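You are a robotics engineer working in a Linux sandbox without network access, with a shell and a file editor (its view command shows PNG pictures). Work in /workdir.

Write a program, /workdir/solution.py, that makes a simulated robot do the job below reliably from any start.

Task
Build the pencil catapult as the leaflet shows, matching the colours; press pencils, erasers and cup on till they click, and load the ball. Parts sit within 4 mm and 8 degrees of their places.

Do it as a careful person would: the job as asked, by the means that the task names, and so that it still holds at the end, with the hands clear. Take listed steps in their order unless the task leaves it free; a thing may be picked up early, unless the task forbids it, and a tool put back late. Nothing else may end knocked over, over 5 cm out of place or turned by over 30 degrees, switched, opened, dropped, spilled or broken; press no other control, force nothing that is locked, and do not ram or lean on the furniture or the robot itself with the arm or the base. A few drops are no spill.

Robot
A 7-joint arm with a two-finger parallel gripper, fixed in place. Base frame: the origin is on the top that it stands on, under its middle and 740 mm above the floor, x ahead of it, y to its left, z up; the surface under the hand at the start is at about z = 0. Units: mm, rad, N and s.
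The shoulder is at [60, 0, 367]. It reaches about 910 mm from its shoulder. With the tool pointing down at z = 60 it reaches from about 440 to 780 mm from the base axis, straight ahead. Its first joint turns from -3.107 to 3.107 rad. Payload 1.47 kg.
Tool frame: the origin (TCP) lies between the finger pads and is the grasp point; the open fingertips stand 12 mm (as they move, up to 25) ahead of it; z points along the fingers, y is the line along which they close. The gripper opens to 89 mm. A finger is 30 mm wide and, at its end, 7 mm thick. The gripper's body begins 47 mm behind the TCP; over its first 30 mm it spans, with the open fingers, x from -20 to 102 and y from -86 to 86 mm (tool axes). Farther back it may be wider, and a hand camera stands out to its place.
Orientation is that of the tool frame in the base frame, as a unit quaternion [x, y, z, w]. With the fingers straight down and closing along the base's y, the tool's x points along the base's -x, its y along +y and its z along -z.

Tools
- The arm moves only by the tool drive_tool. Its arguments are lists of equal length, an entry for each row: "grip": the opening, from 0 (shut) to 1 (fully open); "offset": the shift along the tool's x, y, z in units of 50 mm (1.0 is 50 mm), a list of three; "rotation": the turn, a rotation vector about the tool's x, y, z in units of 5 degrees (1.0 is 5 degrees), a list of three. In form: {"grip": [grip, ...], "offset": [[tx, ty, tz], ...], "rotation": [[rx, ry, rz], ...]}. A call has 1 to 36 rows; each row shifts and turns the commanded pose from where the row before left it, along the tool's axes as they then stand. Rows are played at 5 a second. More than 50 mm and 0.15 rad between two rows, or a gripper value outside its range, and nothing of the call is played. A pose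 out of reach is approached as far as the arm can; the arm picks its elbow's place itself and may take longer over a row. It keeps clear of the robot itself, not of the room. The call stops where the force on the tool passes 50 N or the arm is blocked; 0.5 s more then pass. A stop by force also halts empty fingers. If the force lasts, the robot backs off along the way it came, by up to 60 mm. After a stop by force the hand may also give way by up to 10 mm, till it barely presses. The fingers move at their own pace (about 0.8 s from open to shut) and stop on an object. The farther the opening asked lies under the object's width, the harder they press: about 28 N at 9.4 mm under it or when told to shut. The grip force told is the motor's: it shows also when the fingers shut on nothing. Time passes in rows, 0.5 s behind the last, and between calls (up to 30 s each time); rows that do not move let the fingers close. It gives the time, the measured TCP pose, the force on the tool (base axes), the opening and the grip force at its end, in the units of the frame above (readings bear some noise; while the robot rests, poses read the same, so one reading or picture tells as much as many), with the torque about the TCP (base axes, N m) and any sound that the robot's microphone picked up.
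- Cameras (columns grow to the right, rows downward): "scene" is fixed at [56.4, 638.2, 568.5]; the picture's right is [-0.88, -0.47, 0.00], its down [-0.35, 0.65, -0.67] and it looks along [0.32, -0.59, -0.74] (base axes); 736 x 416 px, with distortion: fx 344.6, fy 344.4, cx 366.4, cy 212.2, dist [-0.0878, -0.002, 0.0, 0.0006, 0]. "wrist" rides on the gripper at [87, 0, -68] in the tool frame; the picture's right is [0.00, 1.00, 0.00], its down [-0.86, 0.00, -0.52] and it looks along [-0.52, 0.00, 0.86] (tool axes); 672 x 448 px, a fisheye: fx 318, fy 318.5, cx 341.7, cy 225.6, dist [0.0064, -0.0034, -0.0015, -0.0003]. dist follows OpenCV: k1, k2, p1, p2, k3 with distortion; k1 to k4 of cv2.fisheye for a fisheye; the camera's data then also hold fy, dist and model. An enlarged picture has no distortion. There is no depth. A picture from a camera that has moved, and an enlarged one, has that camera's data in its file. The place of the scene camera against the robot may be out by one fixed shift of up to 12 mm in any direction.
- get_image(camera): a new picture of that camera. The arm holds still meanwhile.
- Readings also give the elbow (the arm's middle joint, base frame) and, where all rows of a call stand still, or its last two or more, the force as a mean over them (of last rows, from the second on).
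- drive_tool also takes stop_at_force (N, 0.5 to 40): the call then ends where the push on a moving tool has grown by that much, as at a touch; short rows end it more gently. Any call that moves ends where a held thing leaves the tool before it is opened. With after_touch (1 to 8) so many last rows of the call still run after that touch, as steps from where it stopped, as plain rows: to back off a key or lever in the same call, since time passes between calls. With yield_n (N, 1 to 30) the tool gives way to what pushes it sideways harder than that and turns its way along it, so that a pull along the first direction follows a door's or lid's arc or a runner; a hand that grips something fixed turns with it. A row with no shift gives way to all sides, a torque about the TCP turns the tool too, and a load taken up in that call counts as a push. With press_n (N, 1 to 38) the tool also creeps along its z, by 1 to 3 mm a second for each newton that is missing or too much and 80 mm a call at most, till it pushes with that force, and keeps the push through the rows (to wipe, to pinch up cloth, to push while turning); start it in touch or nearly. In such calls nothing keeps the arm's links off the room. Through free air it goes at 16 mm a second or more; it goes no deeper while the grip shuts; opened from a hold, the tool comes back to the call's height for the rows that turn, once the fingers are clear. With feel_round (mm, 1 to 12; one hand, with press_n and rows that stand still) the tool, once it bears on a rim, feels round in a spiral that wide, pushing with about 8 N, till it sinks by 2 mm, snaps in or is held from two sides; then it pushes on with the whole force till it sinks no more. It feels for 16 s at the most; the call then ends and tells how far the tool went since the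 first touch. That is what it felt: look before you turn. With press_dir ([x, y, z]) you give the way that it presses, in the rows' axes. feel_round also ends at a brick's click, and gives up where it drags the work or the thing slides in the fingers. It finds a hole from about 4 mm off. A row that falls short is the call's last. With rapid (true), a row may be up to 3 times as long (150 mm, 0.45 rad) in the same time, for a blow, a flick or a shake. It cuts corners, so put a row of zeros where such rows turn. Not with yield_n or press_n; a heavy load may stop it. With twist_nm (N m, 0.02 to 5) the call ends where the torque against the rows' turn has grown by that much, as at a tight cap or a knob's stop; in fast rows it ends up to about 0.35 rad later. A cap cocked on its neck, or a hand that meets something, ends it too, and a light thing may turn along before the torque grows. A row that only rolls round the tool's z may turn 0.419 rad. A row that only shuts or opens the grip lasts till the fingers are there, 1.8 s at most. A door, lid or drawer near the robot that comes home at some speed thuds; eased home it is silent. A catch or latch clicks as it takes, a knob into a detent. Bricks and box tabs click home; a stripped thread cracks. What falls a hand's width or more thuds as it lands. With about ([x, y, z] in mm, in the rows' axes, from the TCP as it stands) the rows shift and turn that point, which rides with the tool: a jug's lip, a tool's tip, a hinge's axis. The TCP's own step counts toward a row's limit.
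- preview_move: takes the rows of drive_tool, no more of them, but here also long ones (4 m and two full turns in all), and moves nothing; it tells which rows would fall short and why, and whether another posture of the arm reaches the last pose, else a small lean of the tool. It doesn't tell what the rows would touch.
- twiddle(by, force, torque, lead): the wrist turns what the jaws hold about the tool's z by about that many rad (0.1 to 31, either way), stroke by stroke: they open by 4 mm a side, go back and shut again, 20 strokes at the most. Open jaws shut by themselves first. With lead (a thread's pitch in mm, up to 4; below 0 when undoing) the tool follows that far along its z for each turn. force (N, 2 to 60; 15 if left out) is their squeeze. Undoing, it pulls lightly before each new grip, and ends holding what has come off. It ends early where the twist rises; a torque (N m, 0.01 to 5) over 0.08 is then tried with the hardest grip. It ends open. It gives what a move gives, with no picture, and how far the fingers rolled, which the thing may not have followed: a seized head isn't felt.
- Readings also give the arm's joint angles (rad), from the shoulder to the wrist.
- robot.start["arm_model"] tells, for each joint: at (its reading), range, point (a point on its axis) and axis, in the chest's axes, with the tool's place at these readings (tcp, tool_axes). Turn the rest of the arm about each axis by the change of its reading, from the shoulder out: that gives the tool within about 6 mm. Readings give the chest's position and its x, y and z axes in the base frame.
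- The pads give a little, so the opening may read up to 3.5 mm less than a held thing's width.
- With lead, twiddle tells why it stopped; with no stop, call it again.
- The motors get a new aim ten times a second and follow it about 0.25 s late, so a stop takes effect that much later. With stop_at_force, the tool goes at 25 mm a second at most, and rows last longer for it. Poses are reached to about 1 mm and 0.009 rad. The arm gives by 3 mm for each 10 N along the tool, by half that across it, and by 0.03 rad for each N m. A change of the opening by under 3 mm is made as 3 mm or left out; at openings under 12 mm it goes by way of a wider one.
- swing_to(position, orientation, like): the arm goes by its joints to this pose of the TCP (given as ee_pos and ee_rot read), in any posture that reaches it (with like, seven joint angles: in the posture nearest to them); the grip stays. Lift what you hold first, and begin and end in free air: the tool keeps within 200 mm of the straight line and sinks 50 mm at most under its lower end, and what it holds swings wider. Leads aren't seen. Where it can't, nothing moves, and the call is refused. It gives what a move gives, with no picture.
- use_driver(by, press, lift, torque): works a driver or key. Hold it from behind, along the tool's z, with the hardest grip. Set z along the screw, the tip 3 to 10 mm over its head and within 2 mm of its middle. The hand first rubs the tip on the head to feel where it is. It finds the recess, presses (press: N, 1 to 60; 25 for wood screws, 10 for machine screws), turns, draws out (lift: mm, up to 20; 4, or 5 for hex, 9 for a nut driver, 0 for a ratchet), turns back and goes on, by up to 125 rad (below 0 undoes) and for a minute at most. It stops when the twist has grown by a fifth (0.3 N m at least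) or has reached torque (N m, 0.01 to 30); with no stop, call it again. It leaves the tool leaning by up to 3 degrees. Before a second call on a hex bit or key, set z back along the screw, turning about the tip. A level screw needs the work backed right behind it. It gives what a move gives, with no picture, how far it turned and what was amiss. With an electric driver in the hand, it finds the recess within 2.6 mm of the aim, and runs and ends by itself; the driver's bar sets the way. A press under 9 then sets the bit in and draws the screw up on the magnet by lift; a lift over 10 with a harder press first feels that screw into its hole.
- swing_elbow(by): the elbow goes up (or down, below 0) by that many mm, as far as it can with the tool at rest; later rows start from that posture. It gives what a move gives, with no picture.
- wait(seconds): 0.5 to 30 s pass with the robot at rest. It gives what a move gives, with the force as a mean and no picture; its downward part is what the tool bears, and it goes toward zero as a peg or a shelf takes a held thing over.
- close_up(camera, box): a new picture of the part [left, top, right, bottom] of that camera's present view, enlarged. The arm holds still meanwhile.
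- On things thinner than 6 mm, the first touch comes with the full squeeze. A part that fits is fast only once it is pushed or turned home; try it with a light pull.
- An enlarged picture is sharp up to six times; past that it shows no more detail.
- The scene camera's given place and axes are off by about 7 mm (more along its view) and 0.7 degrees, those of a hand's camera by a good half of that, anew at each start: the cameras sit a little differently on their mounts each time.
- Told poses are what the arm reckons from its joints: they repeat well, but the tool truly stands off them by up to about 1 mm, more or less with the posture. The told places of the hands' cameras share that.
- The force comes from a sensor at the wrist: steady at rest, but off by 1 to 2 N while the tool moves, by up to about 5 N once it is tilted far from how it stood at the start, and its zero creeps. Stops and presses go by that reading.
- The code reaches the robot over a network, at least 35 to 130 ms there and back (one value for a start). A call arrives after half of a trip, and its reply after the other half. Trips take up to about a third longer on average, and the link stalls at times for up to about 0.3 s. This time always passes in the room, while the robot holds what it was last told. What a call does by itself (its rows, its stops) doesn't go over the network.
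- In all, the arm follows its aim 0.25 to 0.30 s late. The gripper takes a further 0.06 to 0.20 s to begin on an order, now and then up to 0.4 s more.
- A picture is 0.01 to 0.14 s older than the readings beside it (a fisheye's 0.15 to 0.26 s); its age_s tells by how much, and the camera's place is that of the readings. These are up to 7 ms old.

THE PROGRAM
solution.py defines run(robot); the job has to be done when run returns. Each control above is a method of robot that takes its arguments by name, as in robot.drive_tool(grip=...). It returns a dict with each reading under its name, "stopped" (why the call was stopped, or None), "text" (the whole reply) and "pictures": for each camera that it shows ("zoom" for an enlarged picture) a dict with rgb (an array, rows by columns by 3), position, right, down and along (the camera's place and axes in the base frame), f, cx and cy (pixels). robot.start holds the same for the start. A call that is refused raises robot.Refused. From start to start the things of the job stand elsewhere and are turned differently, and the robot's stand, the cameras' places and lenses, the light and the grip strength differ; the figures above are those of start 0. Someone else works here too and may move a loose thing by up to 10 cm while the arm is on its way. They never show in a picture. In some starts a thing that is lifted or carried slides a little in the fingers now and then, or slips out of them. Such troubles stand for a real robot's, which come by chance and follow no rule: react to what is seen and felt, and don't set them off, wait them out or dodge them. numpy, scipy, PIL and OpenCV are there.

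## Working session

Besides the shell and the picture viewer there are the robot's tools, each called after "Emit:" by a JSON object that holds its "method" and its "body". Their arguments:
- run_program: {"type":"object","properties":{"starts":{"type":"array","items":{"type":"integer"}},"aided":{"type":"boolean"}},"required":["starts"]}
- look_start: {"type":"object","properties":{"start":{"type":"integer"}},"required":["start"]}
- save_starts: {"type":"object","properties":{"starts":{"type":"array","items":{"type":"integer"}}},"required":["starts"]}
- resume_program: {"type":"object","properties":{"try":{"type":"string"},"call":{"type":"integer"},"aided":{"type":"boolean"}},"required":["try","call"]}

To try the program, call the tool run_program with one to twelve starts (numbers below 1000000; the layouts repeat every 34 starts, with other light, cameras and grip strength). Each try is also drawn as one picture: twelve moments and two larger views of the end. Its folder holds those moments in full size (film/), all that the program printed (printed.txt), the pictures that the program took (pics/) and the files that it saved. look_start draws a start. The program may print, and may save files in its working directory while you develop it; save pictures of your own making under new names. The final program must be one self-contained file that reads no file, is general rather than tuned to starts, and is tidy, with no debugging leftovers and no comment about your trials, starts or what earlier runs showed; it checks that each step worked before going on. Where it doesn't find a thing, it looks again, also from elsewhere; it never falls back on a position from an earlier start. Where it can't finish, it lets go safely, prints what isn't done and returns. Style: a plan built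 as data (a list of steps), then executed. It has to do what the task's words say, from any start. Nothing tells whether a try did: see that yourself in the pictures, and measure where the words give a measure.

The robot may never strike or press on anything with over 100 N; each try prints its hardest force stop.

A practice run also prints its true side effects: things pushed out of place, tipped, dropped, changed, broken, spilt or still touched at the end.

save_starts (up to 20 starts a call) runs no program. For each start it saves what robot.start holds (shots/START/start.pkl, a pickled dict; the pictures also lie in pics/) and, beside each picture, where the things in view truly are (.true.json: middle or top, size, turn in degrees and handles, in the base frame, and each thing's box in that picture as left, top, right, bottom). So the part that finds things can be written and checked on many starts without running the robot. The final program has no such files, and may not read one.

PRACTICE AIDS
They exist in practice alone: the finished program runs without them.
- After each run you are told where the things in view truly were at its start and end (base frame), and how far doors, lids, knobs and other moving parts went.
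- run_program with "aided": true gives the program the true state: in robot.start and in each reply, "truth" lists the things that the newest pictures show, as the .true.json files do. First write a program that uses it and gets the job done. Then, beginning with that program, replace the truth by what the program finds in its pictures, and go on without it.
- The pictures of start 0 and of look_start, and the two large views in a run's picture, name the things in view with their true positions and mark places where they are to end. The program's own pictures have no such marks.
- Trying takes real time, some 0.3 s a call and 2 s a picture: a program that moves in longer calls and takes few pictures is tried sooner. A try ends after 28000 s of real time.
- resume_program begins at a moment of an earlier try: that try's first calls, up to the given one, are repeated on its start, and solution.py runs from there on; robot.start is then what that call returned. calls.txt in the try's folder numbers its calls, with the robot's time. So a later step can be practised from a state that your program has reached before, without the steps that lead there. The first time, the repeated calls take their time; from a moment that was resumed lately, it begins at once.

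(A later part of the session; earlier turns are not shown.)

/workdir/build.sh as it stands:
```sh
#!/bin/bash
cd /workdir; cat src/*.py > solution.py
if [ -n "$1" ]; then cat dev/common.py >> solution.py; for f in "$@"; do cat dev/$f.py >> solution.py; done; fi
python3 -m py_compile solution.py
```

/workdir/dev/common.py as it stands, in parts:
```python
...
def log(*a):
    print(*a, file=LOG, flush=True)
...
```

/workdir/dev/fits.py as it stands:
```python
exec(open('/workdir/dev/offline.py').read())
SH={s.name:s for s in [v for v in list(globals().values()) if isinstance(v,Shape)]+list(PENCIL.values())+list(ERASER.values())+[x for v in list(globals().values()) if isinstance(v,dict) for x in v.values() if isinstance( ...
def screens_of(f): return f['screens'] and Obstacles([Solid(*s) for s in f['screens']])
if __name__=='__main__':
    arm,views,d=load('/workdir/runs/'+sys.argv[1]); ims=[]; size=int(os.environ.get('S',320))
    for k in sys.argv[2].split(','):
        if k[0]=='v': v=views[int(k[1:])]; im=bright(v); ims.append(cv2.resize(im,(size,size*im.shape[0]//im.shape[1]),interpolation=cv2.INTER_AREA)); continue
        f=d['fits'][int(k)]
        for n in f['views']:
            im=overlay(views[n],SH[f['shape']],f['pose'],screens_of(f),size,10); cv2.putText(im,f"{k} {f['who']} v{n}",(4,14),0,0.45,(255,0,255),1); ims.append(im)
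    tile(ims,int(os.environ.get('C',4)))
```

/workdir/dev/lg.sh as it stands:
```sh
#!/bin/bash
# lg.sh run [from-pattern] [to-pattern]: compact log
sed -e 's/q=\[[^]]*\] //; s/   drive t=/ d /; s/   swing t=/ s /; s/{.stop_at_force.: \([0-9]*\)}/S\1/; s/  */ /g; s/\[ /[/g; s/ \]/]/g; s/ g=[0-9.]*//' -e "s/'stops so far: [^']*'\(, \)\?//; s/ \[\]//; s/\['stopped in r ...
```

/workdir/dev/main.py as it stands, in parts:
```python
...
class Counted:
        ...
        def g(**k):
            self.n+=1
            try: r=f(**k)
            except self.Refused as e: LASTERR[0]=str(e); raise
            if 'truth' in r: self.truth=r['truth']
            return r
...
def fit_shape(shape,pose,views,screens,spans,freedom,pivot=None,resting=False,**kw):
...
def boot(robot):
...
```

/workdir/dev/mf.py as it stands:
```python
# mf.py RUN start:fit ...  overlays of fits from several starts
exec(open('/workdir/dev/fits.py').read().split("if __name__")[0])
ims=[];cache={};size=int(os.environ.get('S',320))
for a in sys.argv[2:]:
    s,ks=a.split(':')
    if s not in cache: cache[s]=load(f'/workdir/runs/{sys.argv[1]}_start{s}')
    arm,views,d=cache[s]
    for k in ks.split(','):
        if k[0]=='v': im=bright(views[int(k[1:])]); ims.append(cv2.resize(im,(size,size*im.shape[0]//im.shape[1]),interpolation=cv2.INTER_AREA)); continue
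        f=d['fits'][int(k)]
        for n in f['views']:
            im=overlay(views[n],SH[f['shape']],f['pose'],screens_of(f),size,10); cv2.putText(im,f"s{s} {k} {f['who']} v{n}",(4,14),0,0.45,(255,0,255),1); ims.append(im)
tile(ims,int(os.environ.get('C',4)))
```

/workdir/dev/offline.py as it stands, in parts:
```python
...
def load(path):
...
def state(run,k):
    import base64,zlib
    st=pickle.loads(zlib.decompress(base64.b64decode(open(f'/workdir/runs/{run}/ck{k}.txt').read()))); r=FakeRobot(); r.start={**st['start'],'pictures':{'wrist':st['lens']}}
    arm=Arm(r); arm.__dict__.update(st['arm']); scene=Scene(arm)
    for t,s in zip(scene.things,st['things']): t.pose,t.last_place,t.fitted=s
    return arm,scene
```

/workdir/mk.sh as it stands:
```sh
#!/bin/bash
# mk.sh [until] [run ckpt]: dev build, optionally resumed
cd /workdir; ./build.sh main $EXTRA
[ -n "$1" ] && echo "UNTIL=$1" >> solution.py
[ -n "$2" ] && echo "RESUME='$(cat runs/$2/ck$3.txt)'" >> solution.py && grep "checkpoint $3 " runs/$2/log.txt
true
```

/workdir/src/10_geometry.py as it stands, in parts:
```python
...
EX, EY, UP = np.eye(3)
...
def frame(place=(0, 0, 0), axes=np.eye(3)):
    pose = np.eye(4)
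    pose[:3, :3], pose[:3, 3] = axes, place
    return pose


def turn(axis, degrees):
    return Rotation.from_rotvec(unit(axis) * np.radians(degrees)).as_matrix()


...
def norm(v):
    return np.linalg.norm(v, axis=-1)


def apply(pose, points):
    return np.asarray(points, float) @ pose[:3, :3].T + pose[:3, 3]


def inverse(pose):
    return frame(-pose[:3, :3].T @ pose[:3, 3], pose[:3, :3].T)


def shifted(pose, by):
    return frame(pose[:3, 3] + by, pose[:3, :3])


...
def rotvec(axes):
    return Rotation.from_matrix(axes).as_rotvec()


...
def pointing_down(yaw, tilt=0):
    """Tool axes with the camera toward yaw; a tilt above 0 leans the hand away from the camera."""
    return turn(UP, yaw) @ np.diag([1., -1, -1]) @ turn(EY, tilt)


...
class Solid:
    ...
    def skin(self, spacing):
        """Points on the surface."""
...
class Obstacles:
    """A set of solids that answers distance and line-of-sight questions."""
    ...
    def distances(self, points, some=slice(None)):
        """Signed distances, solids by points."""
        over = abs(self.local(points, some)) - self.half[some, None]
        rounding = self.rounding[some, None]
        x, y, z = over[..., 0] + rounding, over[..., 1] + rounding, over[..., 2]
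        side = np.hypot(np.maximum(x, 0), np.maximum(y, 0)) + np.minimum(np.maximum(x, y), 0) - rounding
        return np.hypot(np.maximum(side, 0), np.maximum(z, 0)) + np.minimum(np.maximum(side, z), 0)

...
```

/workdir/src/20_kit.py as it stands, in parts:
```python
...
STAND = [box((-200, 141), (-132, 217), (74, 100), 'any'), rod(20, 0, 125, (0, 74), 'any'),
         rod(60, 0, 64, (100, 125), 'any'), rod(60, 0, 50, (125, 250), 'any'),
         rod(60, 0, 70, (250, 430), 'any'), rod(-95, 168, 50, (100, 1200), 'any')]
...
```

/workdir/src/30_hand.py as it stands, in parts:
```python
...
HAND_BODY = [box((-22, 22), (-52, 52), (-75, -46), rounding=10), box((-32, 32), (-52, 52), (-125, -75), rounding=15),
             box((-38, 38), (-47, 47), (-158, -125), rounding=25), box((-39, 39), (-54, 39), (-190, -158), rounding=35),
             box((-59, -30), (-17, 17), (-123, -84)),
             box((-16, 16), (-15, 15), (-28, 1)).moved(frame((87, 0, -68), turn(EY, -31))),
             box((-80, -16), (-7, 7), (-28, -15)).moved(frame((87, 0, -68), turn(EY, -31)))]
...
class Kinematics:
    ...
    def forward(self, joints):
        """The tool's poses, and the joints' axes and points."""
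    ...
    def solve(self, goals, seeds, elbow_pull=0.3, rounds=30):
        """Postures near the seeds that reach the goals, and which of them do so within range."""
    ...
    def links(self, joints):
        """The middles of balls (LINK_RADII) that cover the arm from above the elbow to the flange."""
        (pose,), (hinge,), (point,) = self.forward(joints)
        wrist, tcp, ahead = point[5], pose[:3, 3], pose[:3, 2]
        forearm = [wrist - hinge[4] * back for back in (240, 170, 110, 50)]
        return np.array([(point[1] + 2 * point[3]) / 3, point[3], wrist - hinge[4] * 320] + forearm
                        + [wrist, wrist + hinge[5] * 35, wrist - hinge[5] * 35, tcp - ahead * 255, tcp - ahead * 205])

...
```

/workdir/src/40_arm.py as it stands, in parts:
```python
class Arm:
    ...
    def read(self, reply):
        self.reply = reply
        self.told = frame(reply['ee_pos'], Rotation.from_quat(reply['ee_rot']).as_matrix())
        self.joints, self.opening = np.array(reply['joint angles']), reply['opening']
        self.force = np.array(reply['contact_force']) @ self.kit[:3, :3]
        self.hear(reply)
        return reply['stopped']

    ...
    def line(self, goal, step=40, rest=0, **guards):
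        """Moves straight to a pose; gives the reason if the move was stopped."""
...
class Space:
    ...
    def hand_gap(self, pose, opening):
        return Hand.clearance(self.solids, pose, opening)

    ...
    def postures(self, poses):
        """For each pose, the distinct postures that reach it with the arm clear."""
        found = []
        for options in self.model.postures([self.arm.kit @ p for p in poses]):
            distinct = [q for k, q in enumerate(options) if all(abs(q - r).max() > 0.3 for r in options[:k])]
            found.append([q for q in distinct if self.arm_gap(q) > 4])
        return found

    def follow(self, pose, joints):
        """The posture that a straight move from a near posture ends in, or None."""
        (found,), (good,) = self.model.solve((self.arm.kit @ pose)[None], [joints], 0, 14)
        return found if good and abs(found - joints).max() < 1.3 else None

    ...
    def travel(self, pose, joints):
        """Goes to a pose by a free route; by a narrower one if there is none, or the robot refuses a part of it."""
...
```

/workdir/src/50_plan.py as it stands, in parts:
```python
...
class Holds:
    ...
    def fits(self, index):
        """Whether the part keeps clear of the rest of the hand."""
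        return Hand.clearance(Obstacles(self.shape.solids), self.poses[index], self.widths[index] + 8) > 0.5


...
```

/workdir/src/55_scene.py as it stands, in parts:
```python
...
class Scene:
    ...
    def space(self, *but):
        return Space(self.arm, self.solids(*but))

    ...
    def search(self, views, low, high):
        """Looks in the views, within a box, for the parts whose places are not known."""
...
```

```bash
cd /workdir; export OMP_NUM_THREADS=1; grep -h "out of reach" runs/0*/log.txt | sed 's/.*out of reach, approached as far as the arm can://' | sed 's/short by.*//; s/rows\? [0-9, to]*//g' | sort | uniq -c; grep -c REFUSED runs/021*/log.txt | tr '\n' ' ' | sed 's/runs.021_//g; s/.log.txt//g'; cat > tmp/a.py <<'E'
exec(open('/workdir/dev/offline.py').read())
arm,scene=state('021_start4',16); m=arm.model
print(m.range.T); P,H,pt=m.forward(np.zeros(7)); print(pt[0],H[0],P[0][:3,3])
q=np.array([-1.77,0.38,1.61,2.74,2.62,-0.32,2.59]); P,H,pt=m.forward(q); print(pt[0],P[0]); sp=scene.space()
pose=sp.to_kit@P[0]
st=Obstacles(STAND)
for s in HAND_BODY: print(st.distances(apply(P[0],s.skin(8))).min(1))
print(st.distances(m.links(q))[2:5]-m.LINK_RADII)
E
python3 tmp/a.py
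```

```text
     19  (: the arm would meet the robot's body; 
start0:0 start1:4 start10:6 start11:3 start2:0 start3:0 start4:2 start5:6 start6:2 start7:3 start8:4 start9:1 [[-3.05 -2.02 -3.05 -0.05 -3.05 -1.66 -3.05]
 [ 3.05  2.06  3.05  3.16  3.05  3.11  3.05]]
[[  59.9     0.    367.  ]
 [  59.9     0.    367.  ]
 [  59.9    -0.    660.06]
 [ 112.37   -0.01  660.04]
 [  34.86    0.04 1002.57]
 [  34.86    0.04 1002.57]
 [ -41.13   -0.01 1099.54]] [[ 0.  0.  1.]
 [-0.  1.  0.]
 [-0.  0.  1.]
 [-0.  1.  0.]
 [-0. -0.  1.]
 [-0.  1. -0.]
 [-0. -0.  1.]] [ -41.16   -0.05 1249.34]
[[  59.9     0.    367.  ]
 [  59.9     0.    367.  ]
 [  38.39 -106.56  639.15]
 [  90.16 -115.05  639.89]
 [ 313.57  -44.61  378.22]
 [ 313.57  -44.61  378.22]
 [ 258.76  -47.07  267.92]] [[  0.63   0.76   0.17 283.91]
 [  0.73  -0.65   0.19 -18.12]
 [  0.26   0.    -0.97 123.11]
 [  0.     0.     0.     1.  ]]
[106.45 120.94 109.93 112.82 109.95 314.22]
[117.26 136.4  114.59 102.22  83.1  311.26]
[153.95 177.52 145.76 105.    83.3  315.11]
[180.05 205.08 168.23 102.08  76.24 308.13]
[118.94 143.41 126.42 120.02 102.64 341.73]
[200.87 214.94 204.51 197.84 181.33 373.96]
[199.3  217.24 194.99 165.46 145.48 363.87]
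[[369.2  465.81 480.62 421.92 371.7  330.85 295.14 268.67 280.43 267.89 232.7  195.75]
 [245.36 343.93 362.68 307.17 262.39 229.44 206.01 193.89 211.24 188.27 142.67 122.41]
 [ 64.29 163.52 186.8  138.62 110.35 104.68 120.12 137.46 159.63 126.92  79.31  86.16]]
```

```bash
cd /workdir; ls runs/021_start4/film; grep -n "out of reach" runs/021*/log.txt | awk -F: '{print $1}' | uniq -c
```

```text
00_0s.png
01_25s.png
02_76s.png
03_105s.png
04_134s.png
05_166s.png
06_212s.png
07_265s.png
08_335s.png
09_438s.png
10_543s.png
11_656s.png
     10 runs/021_start10/log.txt
      9 runs/021_start4/log.txt
```

```bash
cd /workdir; for s in 4 10; do grep -B3 "out of reach" runs/021_start$s/log.txt | grep "swing t\|out of reach" | sed 's/  */ /g; s/F=.*short by/short/' | cut -c1-120 | tail -12| head -6; done; grep "out of reach" runs/021_start10/log.txt | head -1 | cut -c1-120;  grep -B3 "out of reach" runs/021_start10/log.txt | head -4 | cut -c1-150; cat > tmp/a.py <<'E'
exec(open('/workdir/dev/offline.py').read())
import re
# all reached swing postures: closeness of joints to the column axis
rows=[]
for s in range(12):
    arm,scene=state(f'021_start{s}',0); m=arm.model
    for l in open(f'/workdir/runs/021_start{s}/log.txt'):
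        x=re.search(r'swing t.*q=\[(.*?)\]',l)
        if x:
            q=np.array(x[1].split(),float); P,H,pt=m.forward(q); P=P[0]
            pts=np.array([pt[0][4],pt[0][6],P[:3,3]-190*P[:3,2],P[:3,3]-100*P[:3,2],P[:3,3],apply(P,[95,0,-80])])
            rows.append((s,q,norm(pts[:,:2]-[60,0]),pts[:,2]))
for k in range(6):
    rows.sort(key=lambda r:r[2][k]); print(k,[(r[0],int(r[2][k]),int(r[3][k])) for r in rows[:6]])
E
python3 tmp/a.py
```

```text
 drive t=636.9 n=3 [ -64.8 -250.4 110.9] short 12.0 mm and 0.0 rad)"]
 swing t=638.6 [ -49.5 -262.9 122.8] q=[-1.77 0.38 1.61 2.74 2.63 -0.32 2.58] dq=0.06 op=31.2
 drive t=640.7 n=3 [ -65.3 -249.9 111.4] short 12.0 mm and 0.0 rad)"]
 swing t=642.5 [ -49.7 -263.2 123. ] q=[-1.78 0.38 1.61 2.74 2.63 -0.32 2.57] dq=0.07 op=31.2
 drive t=644.4 n=3 [ -65.2 -250.1 111. ] short 12.0 mm and 0.0 rad)"]
 swing t=646.1 [ -49.8 -263. 123.2] q=[-1.78 0.38 1.6 2.74 2.64 -0.32 2.56] dq=0.08 op=31.2
 drive t=623.5 n=3 [ -81.8 -303. 105. ] short 35.0 mm and 0.0 rad)"]
 swing t=625.3 [ -52.8 -311.8 122.5] q=[-1.5 0.47 1.6 2.74 2.48 -0.38 2.59] dq=0.09 op=31.2
 drive t=627.2 n=3 [ -82.1 -302.7 104.9] short 35.0 mm and 0.0 rad)"]
 swing t=629.0 [ -52.7 -312.2 122.7] q=[-1.51 0.49 1.61 2.74 2.45 -0.39 2.62] dq=0.05 op=31.2
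 drive t=630.9 n=3 [ -82. -302.7 104.7] short 35.0 mm and 0.0 rad)"]
 swing t=632.8 [ -53.1 -311.7 122.9] q=[-1.51 0.48 1.61 2.74 2.46 -0.39 2.62] dq=0.06 op=31.2
   drive t=461.7 n=2  [ -90.8 -194.2  126.7] F=[-0.2 -0.1  0.1] op=30.1 g=0.1 ["out of reach, approached as far as the a
  swing REFUSED [-0.08 -0.22  0.6   2.88 -1.44 -0.04  1.3 ] [-0.46 -0.31  0.85  3.01 -1.87 -0.24  1.91] it found no way there; nothing moved
   swing t=460.6 [ -50.6 -162.5  144.3] q=[-0.29 -0.29  0.74  2.96 -1.58 -0.16  1.53] dq=0.08 op=30.1
  swing REFUSED [-0.29 -0.29  0.74  2.96 -1.58 -0.16  1.53] [-0.46 -0.31  0.85  3.01 -1.87 -0.24  1.91] it found no way there; nothing moved
   drive t=461.7 n=2  [ -90.8 -194.2  126.7] F=[-0.2 -0.1  0.1] op=30.1 g=0.1 ["out of reach, approached as far as the arm can: row 2 (row 2: the arm 
0 [(0, 149, 457), (5, 159, 412), (5, 162, 374), (6, 171, 403), (5, 174, 360), (10, 183, 358)]
1 [(4, 163, 291), (7, 173, 268), (4, 188, 267), (1, 193, 339), (1, 197, 248), (4, 202, 267)]
2 [(4, 153, 330), (7, 174, 307), (4, 180, 306), (1, 193, 287), (4, 198, 306), (4, 199, 306)]
3 [(7, 172, 220), (4, 176, 243), (1, 184, 296), (5, 189, 297), (4, 199, 219), (1, 203, 200)]
4 [(7, 151, 145), (9, 161, 210), (5, 165, 210), (9, 171, 125), (6, 172, 126), (1, 173, 209)]
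5 [(5, 156, 327), (7, 166, 267), (1, 176, 326), (7, 198, 225), (5, 212, 301), (7, 213, 242)]
```

View /workdir/runs/021_start4/film/11_656s.png

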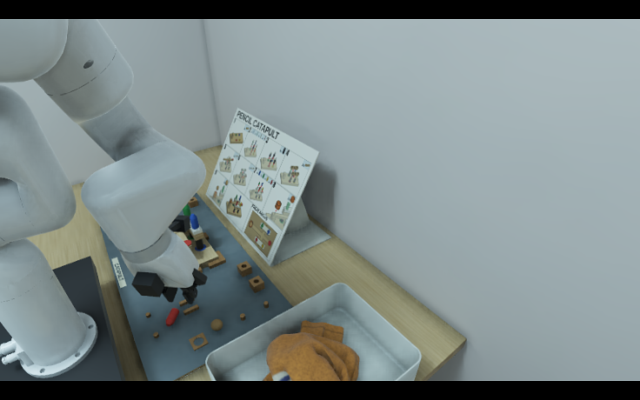

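```bash
cd /workdir; cat > dev/x2.py <<'E'

def run(robot):
    robot,arm,scene,k0=boot(robot); m=arm.model; dice=np.random.default_rng(1); out=[]
    space=scene.space()
    for n in range(70):
        bearing=dice.uniform(10,50); z=dice.uniform(165,200); tilt=dice.uniform(-10,35); lean=dice.uniform(0,360)
        radial=turn(UP,bearing)@EX
        axes=turn(turn(UP,lean)@EX,tilt)@pointing_down(dice.uniform(0,360))
        base=frame(np.array([60,0,z])+radial*(300+190*max(0,axes[:,2]@radial)),axes); pose=inverse(arm.kit)@base
        qs=space.postures([pose])[0]
        if not qs: continue
        q=qs[dice.integers(len(qs))].copy(); want=dice.uniform(-1.7,1.7)
        for _ in range(12):
            d=np.clip(want-q[2],-0.2,0.2); s=q.copy(); s[2]+=d; s[0]-=d
            r=space.follow(pose,s)
            if r is None: break
            q=r
        if space.hand_gap(pose,arm.opening)<14: continue
        try: space.travel(pose,q)
        except Trouble: continue
        q0=arm.joints.copy(); way=[]
        for k in range(5):
            goal=shifted(arm.pose,-radial*40)
            if space.hand_gap(goal,arm.opening)<8: break
            arm.line(goal,step=20); way.append(arm.joints.copy())
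            why=re.search(r'out of reach.*',arm.reply['text'])
            if why: break
        out.append((q0,way,why and why[0])); log('PROBE',q0,arm.joints,why and why[0][-90:])
        arm.line(pose,step=30)
    pickle.dump(out,open('probe.pkl','wb'))
E
EXTRA=x2 ./mk.sh "" 021_start0 0
```

```text
== checkpoint 0 call 35 t=66.9
```

Emit:
{"method": "resume_program", "body": {"try": "021_start0", "call": 35}}

```text
start 0: the program ran to its end; ended at 731 s after 365 calls; force stops 0; side effects: none; picture: runs/022_start0/film.png
truly, at the start (base frame, mm): black spacer tube middle [402.0, 741.0, 29.0], turned -25.0 degrees; black spacer tube middle [271.0, 56.0, 29.0], turned 95.0 degrees; black spacer tube middle [461.0, 143.0, 29.0], turned -24.0 degrees; black spacer tube middle [245.0, 617.0, 29.0], turned -145.0 degrees; notched bearing block middle [370.0, 608.0, 20.0], turned 74.0 degrees; white keeper bar middle [283.0, 600.0, 24.0], turned -90.0 degrees; notched bearing block middle [345.0, 213.0, 20.0], turned 68.0 degrees; white keeper bar middle [283.0, 190.0, 24.0], turned -90.0 degrees; throwing arm middle [216.0, 399.0, 30.0], turned -90.0 degrees; cork ball middle [312.0, 88.0, 22.0], turned -179.0 degrees; red jumbo pencil middle [428.0, 575.0, 63.0], turned -90.0 degrees; red cap eraser middle [196.0, 182.0, 19.0], turned 151.0 degrees; yellow jumbo pencil middle [428.0, 215.0, 63.0], turned -90.0 degrees; yellow cap eraser middle [211.0, 676.0, 19.0], turned -98.0 degrees; green jumbo pencil middle [428.0, 155.0, 63.0], turned -90.0 degrees; green cap eraser middle [205.0, 552.0, 19.0], turned -15.0 degrees
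truly, at the end (base frame, mm): black spacer tube middle [402.0, 741.0, 29.0], turned -25.0 degrees; black spacer tube middle [271.0, 56.0, 29.0], turned 95.0 degrees; black spacer tube middle [461.0, 143.0, 29.0], turned -24.0 degrees; black spacer tube middle [245.0, 617.0, 29.0], turned -145.0 degrees; notched bearing block middle [370.0, 608.0, 20.0], turned 74.0 degrees; white keeper bar middle [283.0, 600.0, 24.0], turned -90.0 degrees; notched bearing block middle [345.0, 213.0, 20.0], turned 68.0 degrees; white keeper bar middle [283.0, 190.0, 24.0], turned -90.0 degrees; throwing arm middle [216.0, 399.0, 30.0], turned -90.0 degrees; cork ball middle [312.0, 88.0, 22.0], turned -179.0 degrees; red jumbo pencil middle [428.0, 575.0, 63.0], turned -90.0 degrees; red cap eraser middle [196.0, 182.0, 19.0], turned 151.0 degrees; yellow jumbo pencil middle [428.0, 215.0, 63.0], turned -90.0 degrees; yellow cap eraser middle [211.0, 676.0, 19.0], turned -98.0 degrees; green jumbo pencil middle [428.0, 155.0, 63.0], turned -90.0 degrees; green cap eraser middle [205.0, 552.0, 19.0], turned -15.0 degrees
```

```bash
cd /workdir; export OMP_NUM_THREADS=1; cat > tmp/a.py <<'E'
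exec(open('/workdir/dev/offline.py').read())
import re
arm,scene=state('021_start0',0); m=arm.model
out=pickle.load(open('/workdir/runs/022_start0/probe.pkl','rb'))
from collections import Counter
print(len(out),Counter(w and re.sub(r'row \d|short.*|out of reach.*can:','',w) for _,_,w in out))
bad=[w[-1] for _,w,y in out if y and 'body' in y]; good=[q for _,w,y in out for q in (w[:-1] if y else w)]
for s in range(12):
    for l in open(f'/workdir/runs/021_start{s}/log.txt'):
        x=re.search(r'swing t.*q=\[(.*?)\]',l)
        if x: good.append(np.array(x[1].split(),float))
pickle.dump((bad,good),open('/workdir/tmp/self.pkl','wb'))
for q in sorted(bad,key=lambda q:q[2]):
    P,H,pt=m.forward(q); P=P[0]; R=turn(UP,np.degrees(q[0])); loc=lambda p:((p-pt[0][0])@R).round()
    print(q,'wrist',loc(pt[0][4]),'j7',loc(pt[0][6]),'r_cam',int(norm(apply(P,[95,0,-80])[:2]-[60,0])),'r_tcp',int(norm(P[:2,3]-[60,0])))
E
python3 tmp/a.py
```

```text
64 Counter({None: 45, '  (: joint 2, 4 at its end (1 is at the shoulder); ': 10, '  (: joint 4 at its end (1 is at the shoulder); ': 3, "  (: the arm would meet the robot's body; ": 3, '  (: joint 4, 7 at its end (1 is at the shoulder); ': 3})
[ 0.17 -0.67  0.16  3.15  0.55  0.33 -2.42] wrist [131.  21.  39.] j7 [232.   5. -30.] r_cam 232 r_tcp 283
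[ 0.33 -0.48  0.41  3.08  1.09  0.34  0.79] wrist [143.  59.  25.] j7 [229.  37. -61.] r_cam 266 r_tcp 277
[-2.2   0.29  1.83  2.92 -2.4  -0.44 -2.92] wrist [-56. 196.  -9.] j7 [-130.  112.  -61.] r_cam 209 r_tcp 223
```

```bash
cd /workdir; export OMP_NUM_THREADS=1; cat > tmp/a.py <<'E'
exec(open('/workdir/dev/offline.py').read())
arm,scene=state('021_start0',0); m=arm.model; sp=scene.space()
bad,good=pickle.load(open('/workdir/tmp/self.pkl','rb'))
for run,q,p in (('021_start4',[-1.77,0.38,1.61,2.74,2.62,-0.32,2.59],[-64.4,-250,111.5]),('021_start10',[-1.5,0.47,1.6,2.74,2.48,-0.38,2.59],[-81.8,-303,105]),('021_start10',[-0.29,-0.29,0.74,2.96,-1.58,-0.16,1.53],[-90.8,-194.2,126.7])):
    a,s=state(run,0); P=inverse(a.kit)@m.forward(q)[0][0]; r=s.space().follow(frame(p,P[:3,:3]),np.array(q)); print(r); bad.append(r if r is not None else m.solve((a.kit@frame(p,P[:3,:3]))[None],[np.array(q)],0,14)[0][0])
def gap(q,y,x=0,z=0):
    P,H,pt=m.forward(q); c=pt[0][0]+H[0][1]*y+UP*z
    return (norm(m.links(q)-c)-m.LINK_RADII)[4:].min()
for y,z in ((60,0),(90,0),(120,0),(90,40),(90,-30)):
    b=np.array([gap(q,y,z=z) for q in bad]); g=np.sort([gap(q,y,z=z) for q in good]); print(y,z,b.round(),(g<b.max()).sum(),len(g),g[:6].round())
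E
python3 tmp/a.py
```

```text
[-1.75  0.34  1.62  2.8   2.64 -0.25  2.61]
[-1.49  0.39  1.61  2.84  2.49 -0.26  2.63]
None
60 0 [82. 63. 85. 73. 70. 13.] 8 1253 [73. 74. 77. 82. 83. 83.]
90 0 [91. 46. 97. 44. 42. 18.] 35 1253 [58. 61. 61. 61. 61. 61.]
120 0 [101.  24. 113.  16.  17.  12.] 44 1253 [32. 33. 33. 33. 33. 33.]
90 40 [74. 43. 79. 56. 57.  6.] 36 1253 [48. 51. 54. 54. 55. 61.]
90 -30 [ 97.  49. 113.  46.  42.  10.] 35 1253 [59. 65. 66. 66. 66. 66.]
```

```bash
cd /workdir; export OMP_NUM_THREADS=1; for s in 2 3; do dev/lg.sh 021_start$s "tube on the yellow" | awk '/plan|search|TROUBLE/{if(b)print b; b=""; m=0; print; next} /fit#/{split($0,a,"sup="); v=a[2]+0; if(v>m){m=v;b=$0}}' | head -9 | cut -c1-170; done
```

```text
 plan tube at [12. -365. 20.] axis [-0.02 -0.79 0.62] c=6.6 op=32.4 pick z[-0. -0.14 -0.99] place z[-0.22 0.84 -0.5] x[-0.13 0.48 0.87] held [-15. 0. 34.] 0.6s
 TROUBLE the tube is not where it was
 search v[52, 53, 54] 1.9s [('tube', [11.0, -366.0, 21.0])]
 plan tube at [11. -366. 21.] axis [-0.01 -0.73 0.69] c=5.7 op=32.4 pick z[-0.23 -0.21 -0.95] place z[-0.22 0.84 -0.5] x[-0.13 0.48 0.87] held [18. 0. 16.] 23.5s
 fit#55 measure tube v[55, 57] sup=1.00/0.00 n=12 d=[-0.38 1.17 0.07] [0.54 1.02 1.08] at [10.08 -351.58 8.74]
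 TROUBLE the tube is not where it was
 search v[58, 59, 60] 1.8s [('tube', [11.0, -366.0, 20.0])]
 plan tube at [11. -366. 20.] axis [-0.01 -0.74 0.67] c=5.7 op=32.4 pick z[-0.23 -0.19 -0.95] place z[-0.22 0.84 -0.5] x[-0.13 0.48 0.87] held [18. 0. 16.] 26.5s
 TROUBLE the tube is not where it was
 plan tube at [84. -366. 20.] axis [-0.01 -0.8 0.6] c=5.1 op=32.4 pick z[-0. -0.12 -0.99] place z[-0.22 0.84 -0.5] x[-0.13 0.48 0.87] held [-15. 0. 34.] 0.5s
 TROUBLE the tube is not where it was
 search v[49, 50, 51] 1.6s [('tube', [84.0, -366.0, 19.0])]
 plan tube at [84. -366. 19.] axis [-0. -0.77 0.63] c=5.1 op=32.4 pick z[-0. -0.16 -0.99] place z[-0.22 0.84 -0.5] x[-0.13 0.48 0.87] held [-15. 0. 34.] 25.4s
 TROUBLE the tube is not where it was
 search v[55, 56, 57] 1.4s [('tube', [83.0, -366.0, 19.0])]
 plan tube at [83. -366. 19.] axis [-0.01 -0.76 0.65] c=5.2 op=32.4 pick z[-0. -0.18 -0.98] place z[-0.22 0.84 -0.5] x[-0.13 0.48 0.87] held [-15. 0. 34.] 25.7s
 TROUBLE the tube is not where it was
 search v[61, 62, 63] 1.4s [('tube', [84.0, -366.0, 20.0])]
```

```bash
cd /workdir; export OMP_NUM_THREADS=1; for s in 2 3; do dev/lg.sh 021_start$s "tube on the yellow" | grep -m4 "fit#" | cut -c1-170; done; python3 dev/mf.py 021 2:v49,v50,v51,v55 3:v46,v47,v48,v52
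```

```text
 fit#35 measure tube v[49, 51] sup=0.00/0.00 n=0 d=[0. 0. 0.] [0. 0. 0.] at [11.94 -351.44 9.38]
 fit#36 measure tube v[49, 51] sup=0.00/0.00 n=0 d=[0. 0. 0.] [0. 0. 0.] at [11.94 -351.44 9.38]
 fit#37 measure tube v[49, 51] sup=0.00/0.00 n=0 d=[0. 0. 0.] [0. 0. 0.] at [11.52 -365.42 0.]
 fit#38 measure tube v[49, 51] sup=0.00/0.00 n=0 d=[0. 0. 0.] [0. 0. 0.] at [-2.11 -365.42 8.94]
 fit#32 measure tube v[46, 48] sup=0.00/0.00 n=0 d=[0. 0. 0.] [0. 0. 0.] at [83.91 -351.33 9.14]
 fit#33 measure tube v[46, 48] sup=0.00/0.00 n=0 d=[0. 0. 0.] [0. 0. 0.] at [83.91 -351.33 9.14]
 fit#34 measure tube v[46, 48] sup=0.00/0.00 n=0 d=[0. 0. 0.] [0. 0. 0.] at [83.77 -365.55 0.]
 fit#35 measure tube v[46, 48] sup=0.00/0.00 n=0 d=[0. 0. 0.] [0. 0. 0.] at [70.13 -365.55 8.41]
```

View /workdir/tmp/m.png

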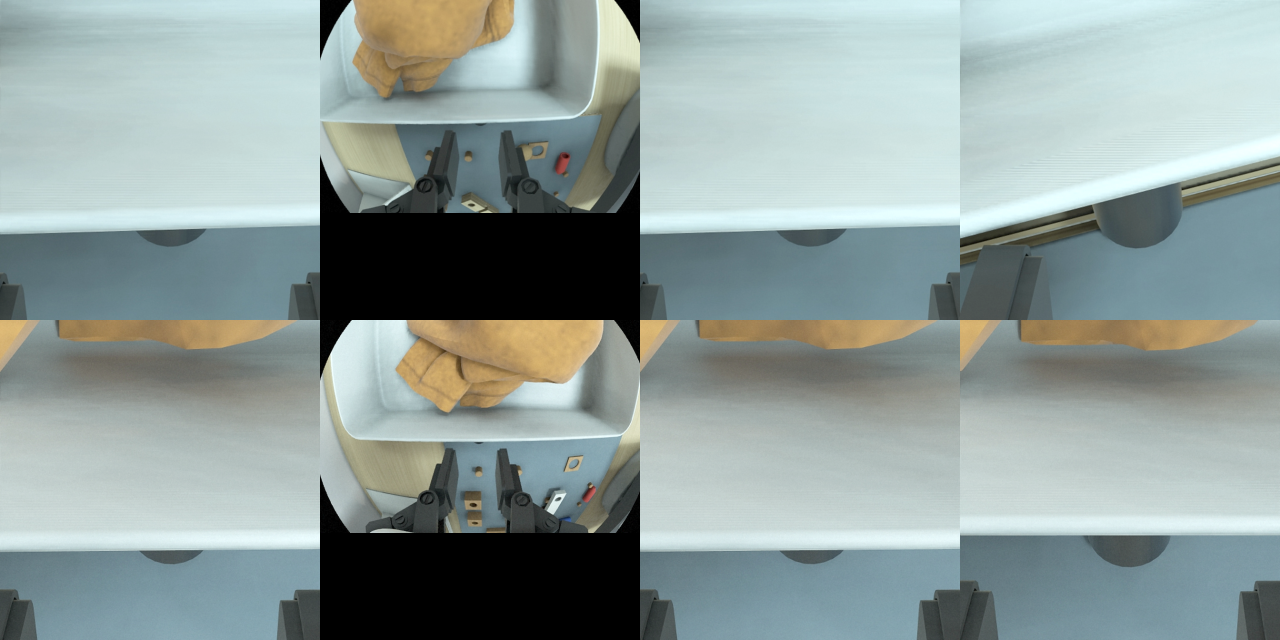

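```bash
cd /workdir; cat > dev/tr.sh <<'E'
#!/bin/bash
# tr.sh run from to : only plans, searches, troubles, stops and best measure fits
dev/lg.sh "$@" | awk '/fit#.* measure /{split($0,a,"sup="); v=a[2]+0; if(v>=m){m=v;b=$0}; next} {if(b)print b; b=""; m=0} /^##|plan|search|TROUBLE|STOP|heard|left the|reach|fit#.*check/{print}' | cut -c1-${W:-150}
E
chmod +x dev/tr.sh; dev/tr.sh 021_start4 "tube on the green" "tube on the yellow"; dev/tr.sh 021_start8 "step 7, blue" "step 7, red";  dev/tr.sh 021_start11 "step 7, yellow" "step 7, red"
```

```text
## step 3, tube on the green pencil
 plan tube at [63. 234. 29.] axis [-0.01 -0.01 1.] c=1.8 op=32.4 pick z[-0.49 0.01 -0.87] place z[-0.35 -0.35 -0.87] x[0.61 0.61 -0.5] held [11. 0. 31
 fit#28 measure tube v[41, 43] sup=0.90/0.79 n=100 d=[2.07 0.86 -0.05] [-0.69 0.68 -0.] at [65.19 235.17 11.]
 d 251.3 S6 [70.7 235.6 81.8] F=[-1.3 -1.3 -1.] op=31.9 STOP
 TROUBLE the fingers met something beside the tube
 plan tube at [65. 235. 29.] axis [0. 0. 1.] c=2.0 op=32.4 pick z[0.26 -0.03 -0.97] place z[0. -0.26 -0.97] x[-0. -0.97 0.26] held [14. -0. 3.] 2.5s
 fit#31 measure tube v[44, 46] sup=0.62/0.30 n=109 d=[-0.01 -0. 0.08] [0.3 0.42 0.] at [63.79 233.52 11.08]
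 TROUBLE the tube is not where it was
 search v[47, 48, 49] 1.9s [('tube', [64.0, 234.0, 29.0])]
 plan tube at [64. 234. 29.] axis [-0.01 0.01 1.] c=2.0 op=32.4 pick z[0.27 0.02 -0.96] place z[-0. -0.26 -0.97] x[-0. -0.97 0.26] held [4. 0. 39.] 30
 fit#68 measure tube v[50, 52] sup=0.67/0.44 n=108 d=[-0.02 -0.01 0.02] [0.09 0.06 -0.] at [64.17 233.48 11.04]
 d 301.0 S4 [36.2 17.3 66.6] F=[-0.4 0.3 0.4] op=16.7 STOP
## step 7, blue eraser on its pencil
 plan blue eraser at [-88. -160. 19.] axis [-0.45 0.89 -0.] c=6.1 op=31.4 pick z[0.23 -0.45 -0.87] place z[0. 0.87 -0.5] x[0. 0.5 0.87] held [-11. 0. 
 fit#110 measure blue eraser v[81, 83] sup=0.71/0.30 n=88 d=[0. -0.01 -0.] [-0.02 -0.01 0.04] at [-79.19 -175.04 19.12]
 TROUBLE the blue eraser is not where it was
 search v[84, 85, 86] 1.6s [('blue eraser', [-88.0, -160.0, 20.0])]
 plan blue eraser at [-88. -160. 20.] axis [-0.44 0.9 0.05] c=5.4 op=31.4 pick z[0.3 -0.6 -0.74] place z[-0.5 0.5 -0.71] x[-0.5 0.5 0.71] held [-2. -0
 fit#112 measure blue eraser v[87, 89] sup=0.95/0.87 n=92 d=[0.51 0.83 -0.99] [-2.31 -1.14 -0.06] at [-79.74 -175.14 19.11]
 plan blue eraser at [-88. -159. 19.] axis [-0.44 0.9 0.] c=6.0 op=31.4 pick z[0.22 -0.45 -0.87] place z[0. 0.87 -0.5] x[0. 0.5 0.87] held [-11. 0. 32
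 fit#142 measure blue eraser v[90, 92] sup=0.72/0.34 n=88 d=[0. -0.01 -0.01] [-0.02 -0.01 0.05] at [-79.12 -174.99 19.12]
 TROUBLE the blue eraser is not where it was
 search v[93, 94, 95] 1.5s [('blue eraser', [-88.0, -159.0, 20.0])]
 plan blue eraser at [-88. -159. 20.] axis [-0.45 0.89 0.04] c=5.5 op=31.4 pick z[0.3 -0.61 -0.73] place z[-0.5 0.5 -0.71] x[-0.5 0.5 0.71] held [-2. 
 fit#144 measure blue eraser v[96, 98] sup=0.94/0.84 n=92 d=[0.7 0.49 -0.7] [-1.93 -0.95 -0.3] at [-79.5 -175.35 19.11]
 plan blue eraser at [-88. -159. 19.] axis [-0.44 0.9 0.] c=6.0 op=31.4 pick z[0.22 -0.45 -0.87] place z[0. 0.87 -0.5] x[0. 0.5 0.87] held [-11. 0. 32
 fit#146 measure blue eraser v[99, 101] sup=0.95/0.88 n=89 d=[0.1 0.11 -0.] [-0.05 -0.02 0.] at [-79.4 -175.24 19.13]
 d 528.0 S4 [35.5 -73.8 119.6] F=[-0. -0.4 1.4] op=15.7 STOP
 d 530.5 [35.5 -73.6 118.] F=[-1.2 -2.6 14.2] op=15.7 ['heard: snap']
## step 7, green eraser on its pencil
 plan green eraser at [-130. 180. 29.] axis [-0. -0. 1.] c=0.4 op=31.4 pick z[0. 0. -1.] place z[0. 0. -1.] x[-0.97 -0.26 0.] held [0. 0. 28.] 0.8s
 fit#151 measure green eraser v[104, 106] sup=1.00/1.00 n=75 d=[0.6 1.67 0.06] [0.07 0.06 0.] at [-128.97 181.36 11.04]
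 d 558.0 S4 [36.1 3.4 121.8] F=[0.6 0.2 0.6] op=16.7 STOP
 d 561.6 [36.7 4.3 120.3] F=[-0.9 -2. 14.8] op=16.7 ['heard: snap']
## step 7, yellow eraser on its pencil
 plan yellow eraser at [-93. 229. 19.] axis [-0.8 -0.61 -0.] c=5.1 op=31.4 pick z[0.21 0.16 -0.97] place z[0.84 -0.48 -0.26] x[-0.22 0.13 -0.97] held 
 fit#179 measure yellow eraser v[109, 111] sup=0.76/0.60 n=94 d=[-0.43 0.62 0.03] [0.03 -0. -50.9] at [-78.15 240.71 19.14]
 TROUBLE the yellow eraser is not where it was
 search v[112, 113, 114] 1.6s [('yellow eraser', [-92.0, 230.0, 19.0])]
 plan yellow eraser at [-92. 230. 19.] axis [-0.79 -0.61 0.] c=4.8 op=31.4 pick z[0.21 0.16 -0.97] place z[0.84 -0.48 -0.26] x[-0.22 0.13 -0.97] held 
 fit#186 measure yellow eraser v[115, 117] sup=0.81/0.69 n=104 d=[0.08 -0.94 0.08] [0.01 -0.01 1.23] at [-77.89 240.07 19.22]
 d 609.9 S4 [-55.7 -41. 118.4] F=[-0.3 -0.2 2.2] op=15.7 STOP
 d 613.5 [-56.3 -40.6 117.] F=[-1.5 -0.6 16.8] op=15.7 ['heard: snap']
## step 7, yellow eraser on its pencil
 plan yellow eraser at [-217. 210. 8.] axis [-0.88 0.48 -0.] c=5.0 op=31.4 pick z[0.23 -0.12 -0.97] place z[0.68 -0.68 -0.26] x[-0.18 0.18 -0.97] held
 fit#73 measure yellow eraser v[91, 93] sup=0.99/0.98 n=103 d=[-1.97 0.22 0.24] [-0.02 -0.03 1.79] at [-202.4 201.82 8.32]
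 TROUBLE the yellow eraser was not gripped
 plan yellow eraser at [-219. 210. 8.] axis [-0.89 0.45 -0.] c=4.9 op=31.4 pick z[0.23 -0.12 -0.97] place z[0.68 -0.68 -0.26] x[-0.18 0.18 -0.97] held
 fit#104 measure yellow eraser v[94, 96] sup=0.00/0.00 n=99 d=[-0. 0. 0.] [0. -0.01 -0.] at [-218.72 210. 36.5]
 TROUBLE the yellow eraser is not where it was
 search v[97, 98, 99] 1.6s [('yellow eraser', [-218.0, 132.0, 8.0])]
 plan yellow eraser at [-218. 132. 8.] axis [-0.95 -0.31 0.] c=5.0 op=31.4 pick z[0.25 0.08 -0.97] place z[0.68 -0.68 -0.26] x[-0.18 0.18 -0.97] held 
 fit#105 measure yellow eraser v[100, 102] sup=0.93/0.86 n=92 d=[-0.35 -1.01 -0.01] [0.01 -0.04 -0.86] at [-200.94 136.66 8.18]
 d 580.0 S4 [-50.5 -38.3 114.3] F=[-0.8 -0.1 0.3] op=15.7 STOP
 d 583.6 [-50.6 -37.8 112.7] F=[-3.1 -0.6 18.4] op=15.7 ['heard: snap']
```

```bash
cd /workdir; export OMP_NUM_THREADS=1; python3 dev/mf.py 021 8:110,146,179 4:28,31,68; dev/lg.sh 021_start4 "tube on the green" | grep -v fit | head -12 | cut -c1-200; grep -A6 "step 7, blue" runs/021_start8/log.txt | cut -c1-130
```

```text
## step 3, tube on the green pencil
 plan tube at [63. 234. 29.] axis [-0.01 -0.01 1.] c=1.8 op=32.4 pick z[-0.49 0.01 -0.87] place z[-0.35 -0.35 -0.87] x[0.61 0.61 -0.5] held [11. 0. 31.] 2.7s
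 s 243.4 [33. 245.6 247.2] dq=0.02 op=26.0
 s 245.6 [68.5 294.3 127.4] dq=0.03 op=26.0
 d 246.7 [68.5 294.3 127.4] F=[-0.8 -0.7 -0.4] op=31.9 
 d 248.3 [68.5 234.2 92.7] F=[-0.7 -0.6 -0.7] op=31.9 
 d 249.8 [70.5 235.4 92.9] F=[-1.1 -1. -0.7] op=31.9 
 d 251.3 S6 [70.7 235.6 81.8] F=[-1.3 -1.3 -1.] op=31.9 STOP
 d 252.2 [70.2 234.8 91.8] F=[-1.1 -0.8 -0.9] op=31.9 
 TROUBLE the fingers met something beside the tube
 plan tube at [65. 235. 29.] axis [0. 0. 1.] c=2.0 op=32.4 pick z[0.26 -0.03 -0.97] place z[0. -0.26 -0.97] x[-0. -0.97 0.26] held [14. -0. 3.] 2.5s
 s 256.8 [46. 176.8 188.] dq=0.02 op=31.9
## step 7, blue eraser on its pencil
  plan  blue eraser at [ -88. -160.   19.] axis [-0.45  0.89 -0.  ] c=6.1 op=31.4 pick z[ 0.23 -0.45 -0.87] place z[ 0.    0.87 -0
   swing t=461.2 [ -38.  -125.9  183.7] q=[ 1.08  0.04  0.12  2.46 -0.45  1.05 -0.54] dq=0.12 op=30.0
   swing t=462.2 [ -37.1 -125.9  123.4] q=[ 1.16  0.21  0.02  2.46 -0.51  0.9  -0.45] dq=0.04 op=30.0
   drive t=463.0 n=1  [ -37.1 -125.6  123.9] F=[ 0.6 -0.3  0. ] op=30.0 g=0.0 
   drive t=464.3 n=3  [ -91.5 -152.7   89.1] F=[ 0.3  0.2 -0.1] op=30.0 g=0.0 
  fit#82 measure blue eraser v[81, 83] sup=0.71/0.30 n=88 d=[0.27 1.09 0.08] [ 0.18  0.09 -0.38] at [ -79.19 -175.04   19.12]
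```

View /workdir/tmp/m.png

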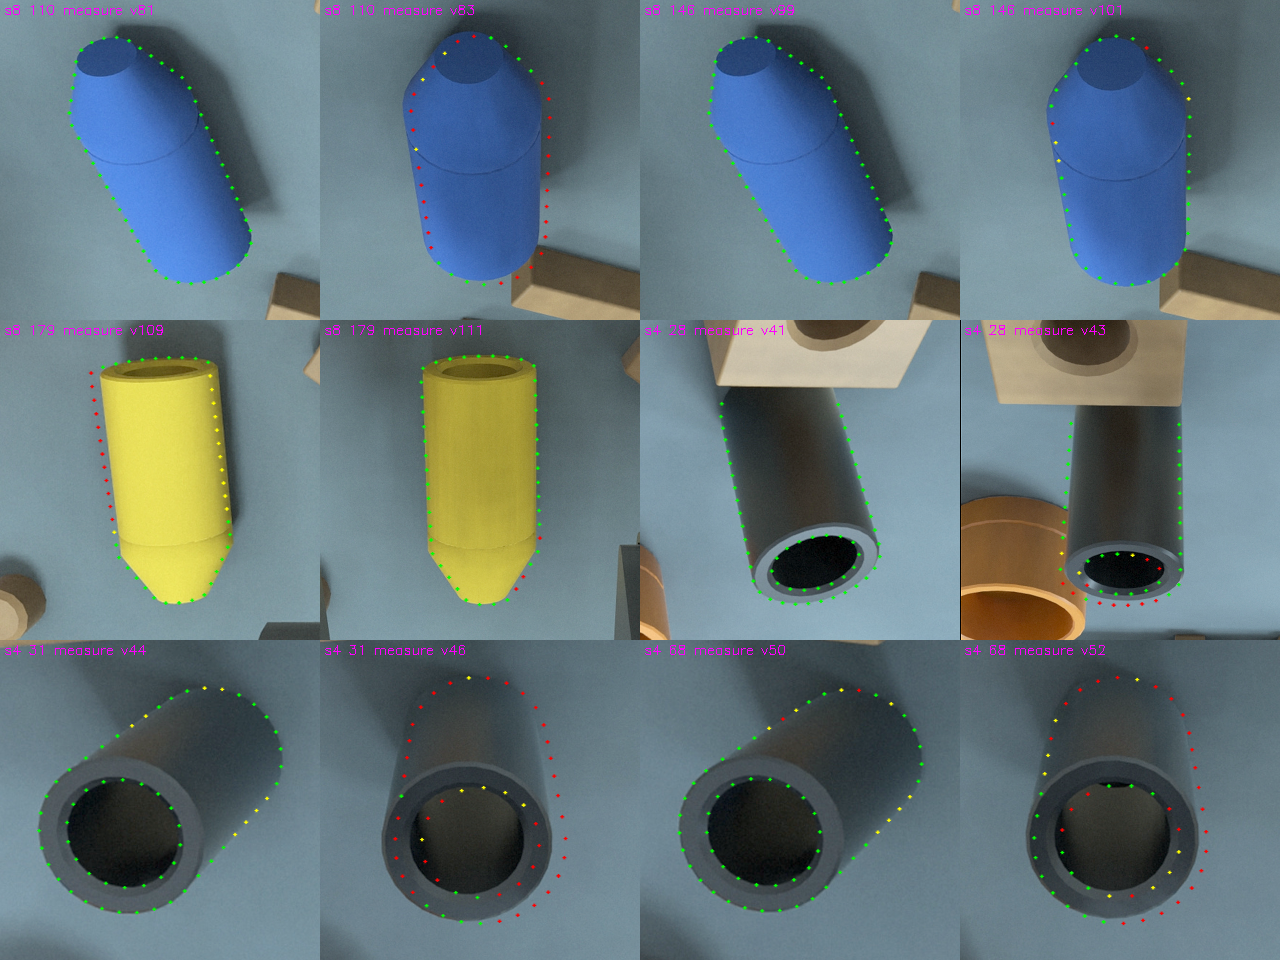

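```bash
cd /workdir; export OMP_NUM_THREADS=1; cat > tmp/a.py <<'E'
exec(open('/workdir/dev/fits.py').read().split("if __name__")[0])
arm,views,d=load('/workdir/runs/021_start8'); f=d['fits'][146]
for n in (81,83,87,89,90,92,96,98,99,101):
    v=views[n]; fit=fit_shape(SH[f['shape']],f['pose'],[v],screens_of(f),(3,2,1.2,0.8),(2,2,0.01,0.01,0.01,0.01))
    t=inverse(v.tool)@v.told
    print(n,v.clock,v.raw.get('age_s'),'eye',v.eye,'fit',fit.pose[:3,3],round(fit.support,2),'mount',t[:3,3],np.degrees(rotvec(arm.mount[:3,:3].T@t[:3,:3])))
E
python3 tmp/a.py
```

```text
81 463.0 0.236 eye [-77.11 -31.42 136.2 ] fit [ -79.25 -175.09   19.13] 1.0 mount [ 86.42   0.   -66.48] [-0.16  0.13  0.05]
83 464.3 0.247 eye [-131.49  -58.46  101.51] fit [ -80.44 -174.78   19.13] 1.0 mount [ 86.29   0.15 -66.67] [-0.11  0.06  0.07]
87 480.5 0.217 eye [-76.88 -33.22 113.71] fit [ -79.67 -175.08   19.13] 1.0 mount [ 86.69   0.48 -66.85] [-0.05 -0.03  0.06]
89 481.8 0.228 eye [-130.16  -60.25   79.42] fit [ -80.23 -175.02   19.13] 0.97 mount [ 86.55   0.43 -66.87] [-0.07 -0.01  0.06]
90 484.8 0.222 eye [-76.13 -30.15 135.84] fit [ -79.16 -175.05   19.13] 1.0 mount [ 86.52   0.55 -66.72] [-0.09 -0.02  0.04]
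92 486.0 0.223 eye [-130.61  -57.28  101.04] fit [ -80.3  -174.93   19.13] 1.0 mount [ 86.67   0.41 -66.81] [-0.09 -0.01  0.04]
96 502.0 0.224 eye [-76.76 -32.8  113.2 ] fit [ -79.44 -175.33   19.13] 1.0 mount [ 86.64   0.36 -66.61] [-0.12  0.1   0.1 ]
98 503.3 0.234 eye [-130.65  -60.03   78.  ] fit [ -80.13 -174.86   19.13] 0.98 mount [ 86.63   0.15 -66.84] [-0.06  0.21  0.13]
99 506.3 0.239 eye [-75.74 -30.92 136.19] fit [ -79.32 -175.07   19.13] 1.0 mount [ 86.33   0.32 -66.69] [-0.1   0.16  0.09]
101 507.6 0.216 eye [-129.72  -57.45  101.79] fit [ -79.7  -175.68   19.13] 1.0 mount [ 86.05   0.75 -67.68] [-0.03 -0.01  0.1 ]
```

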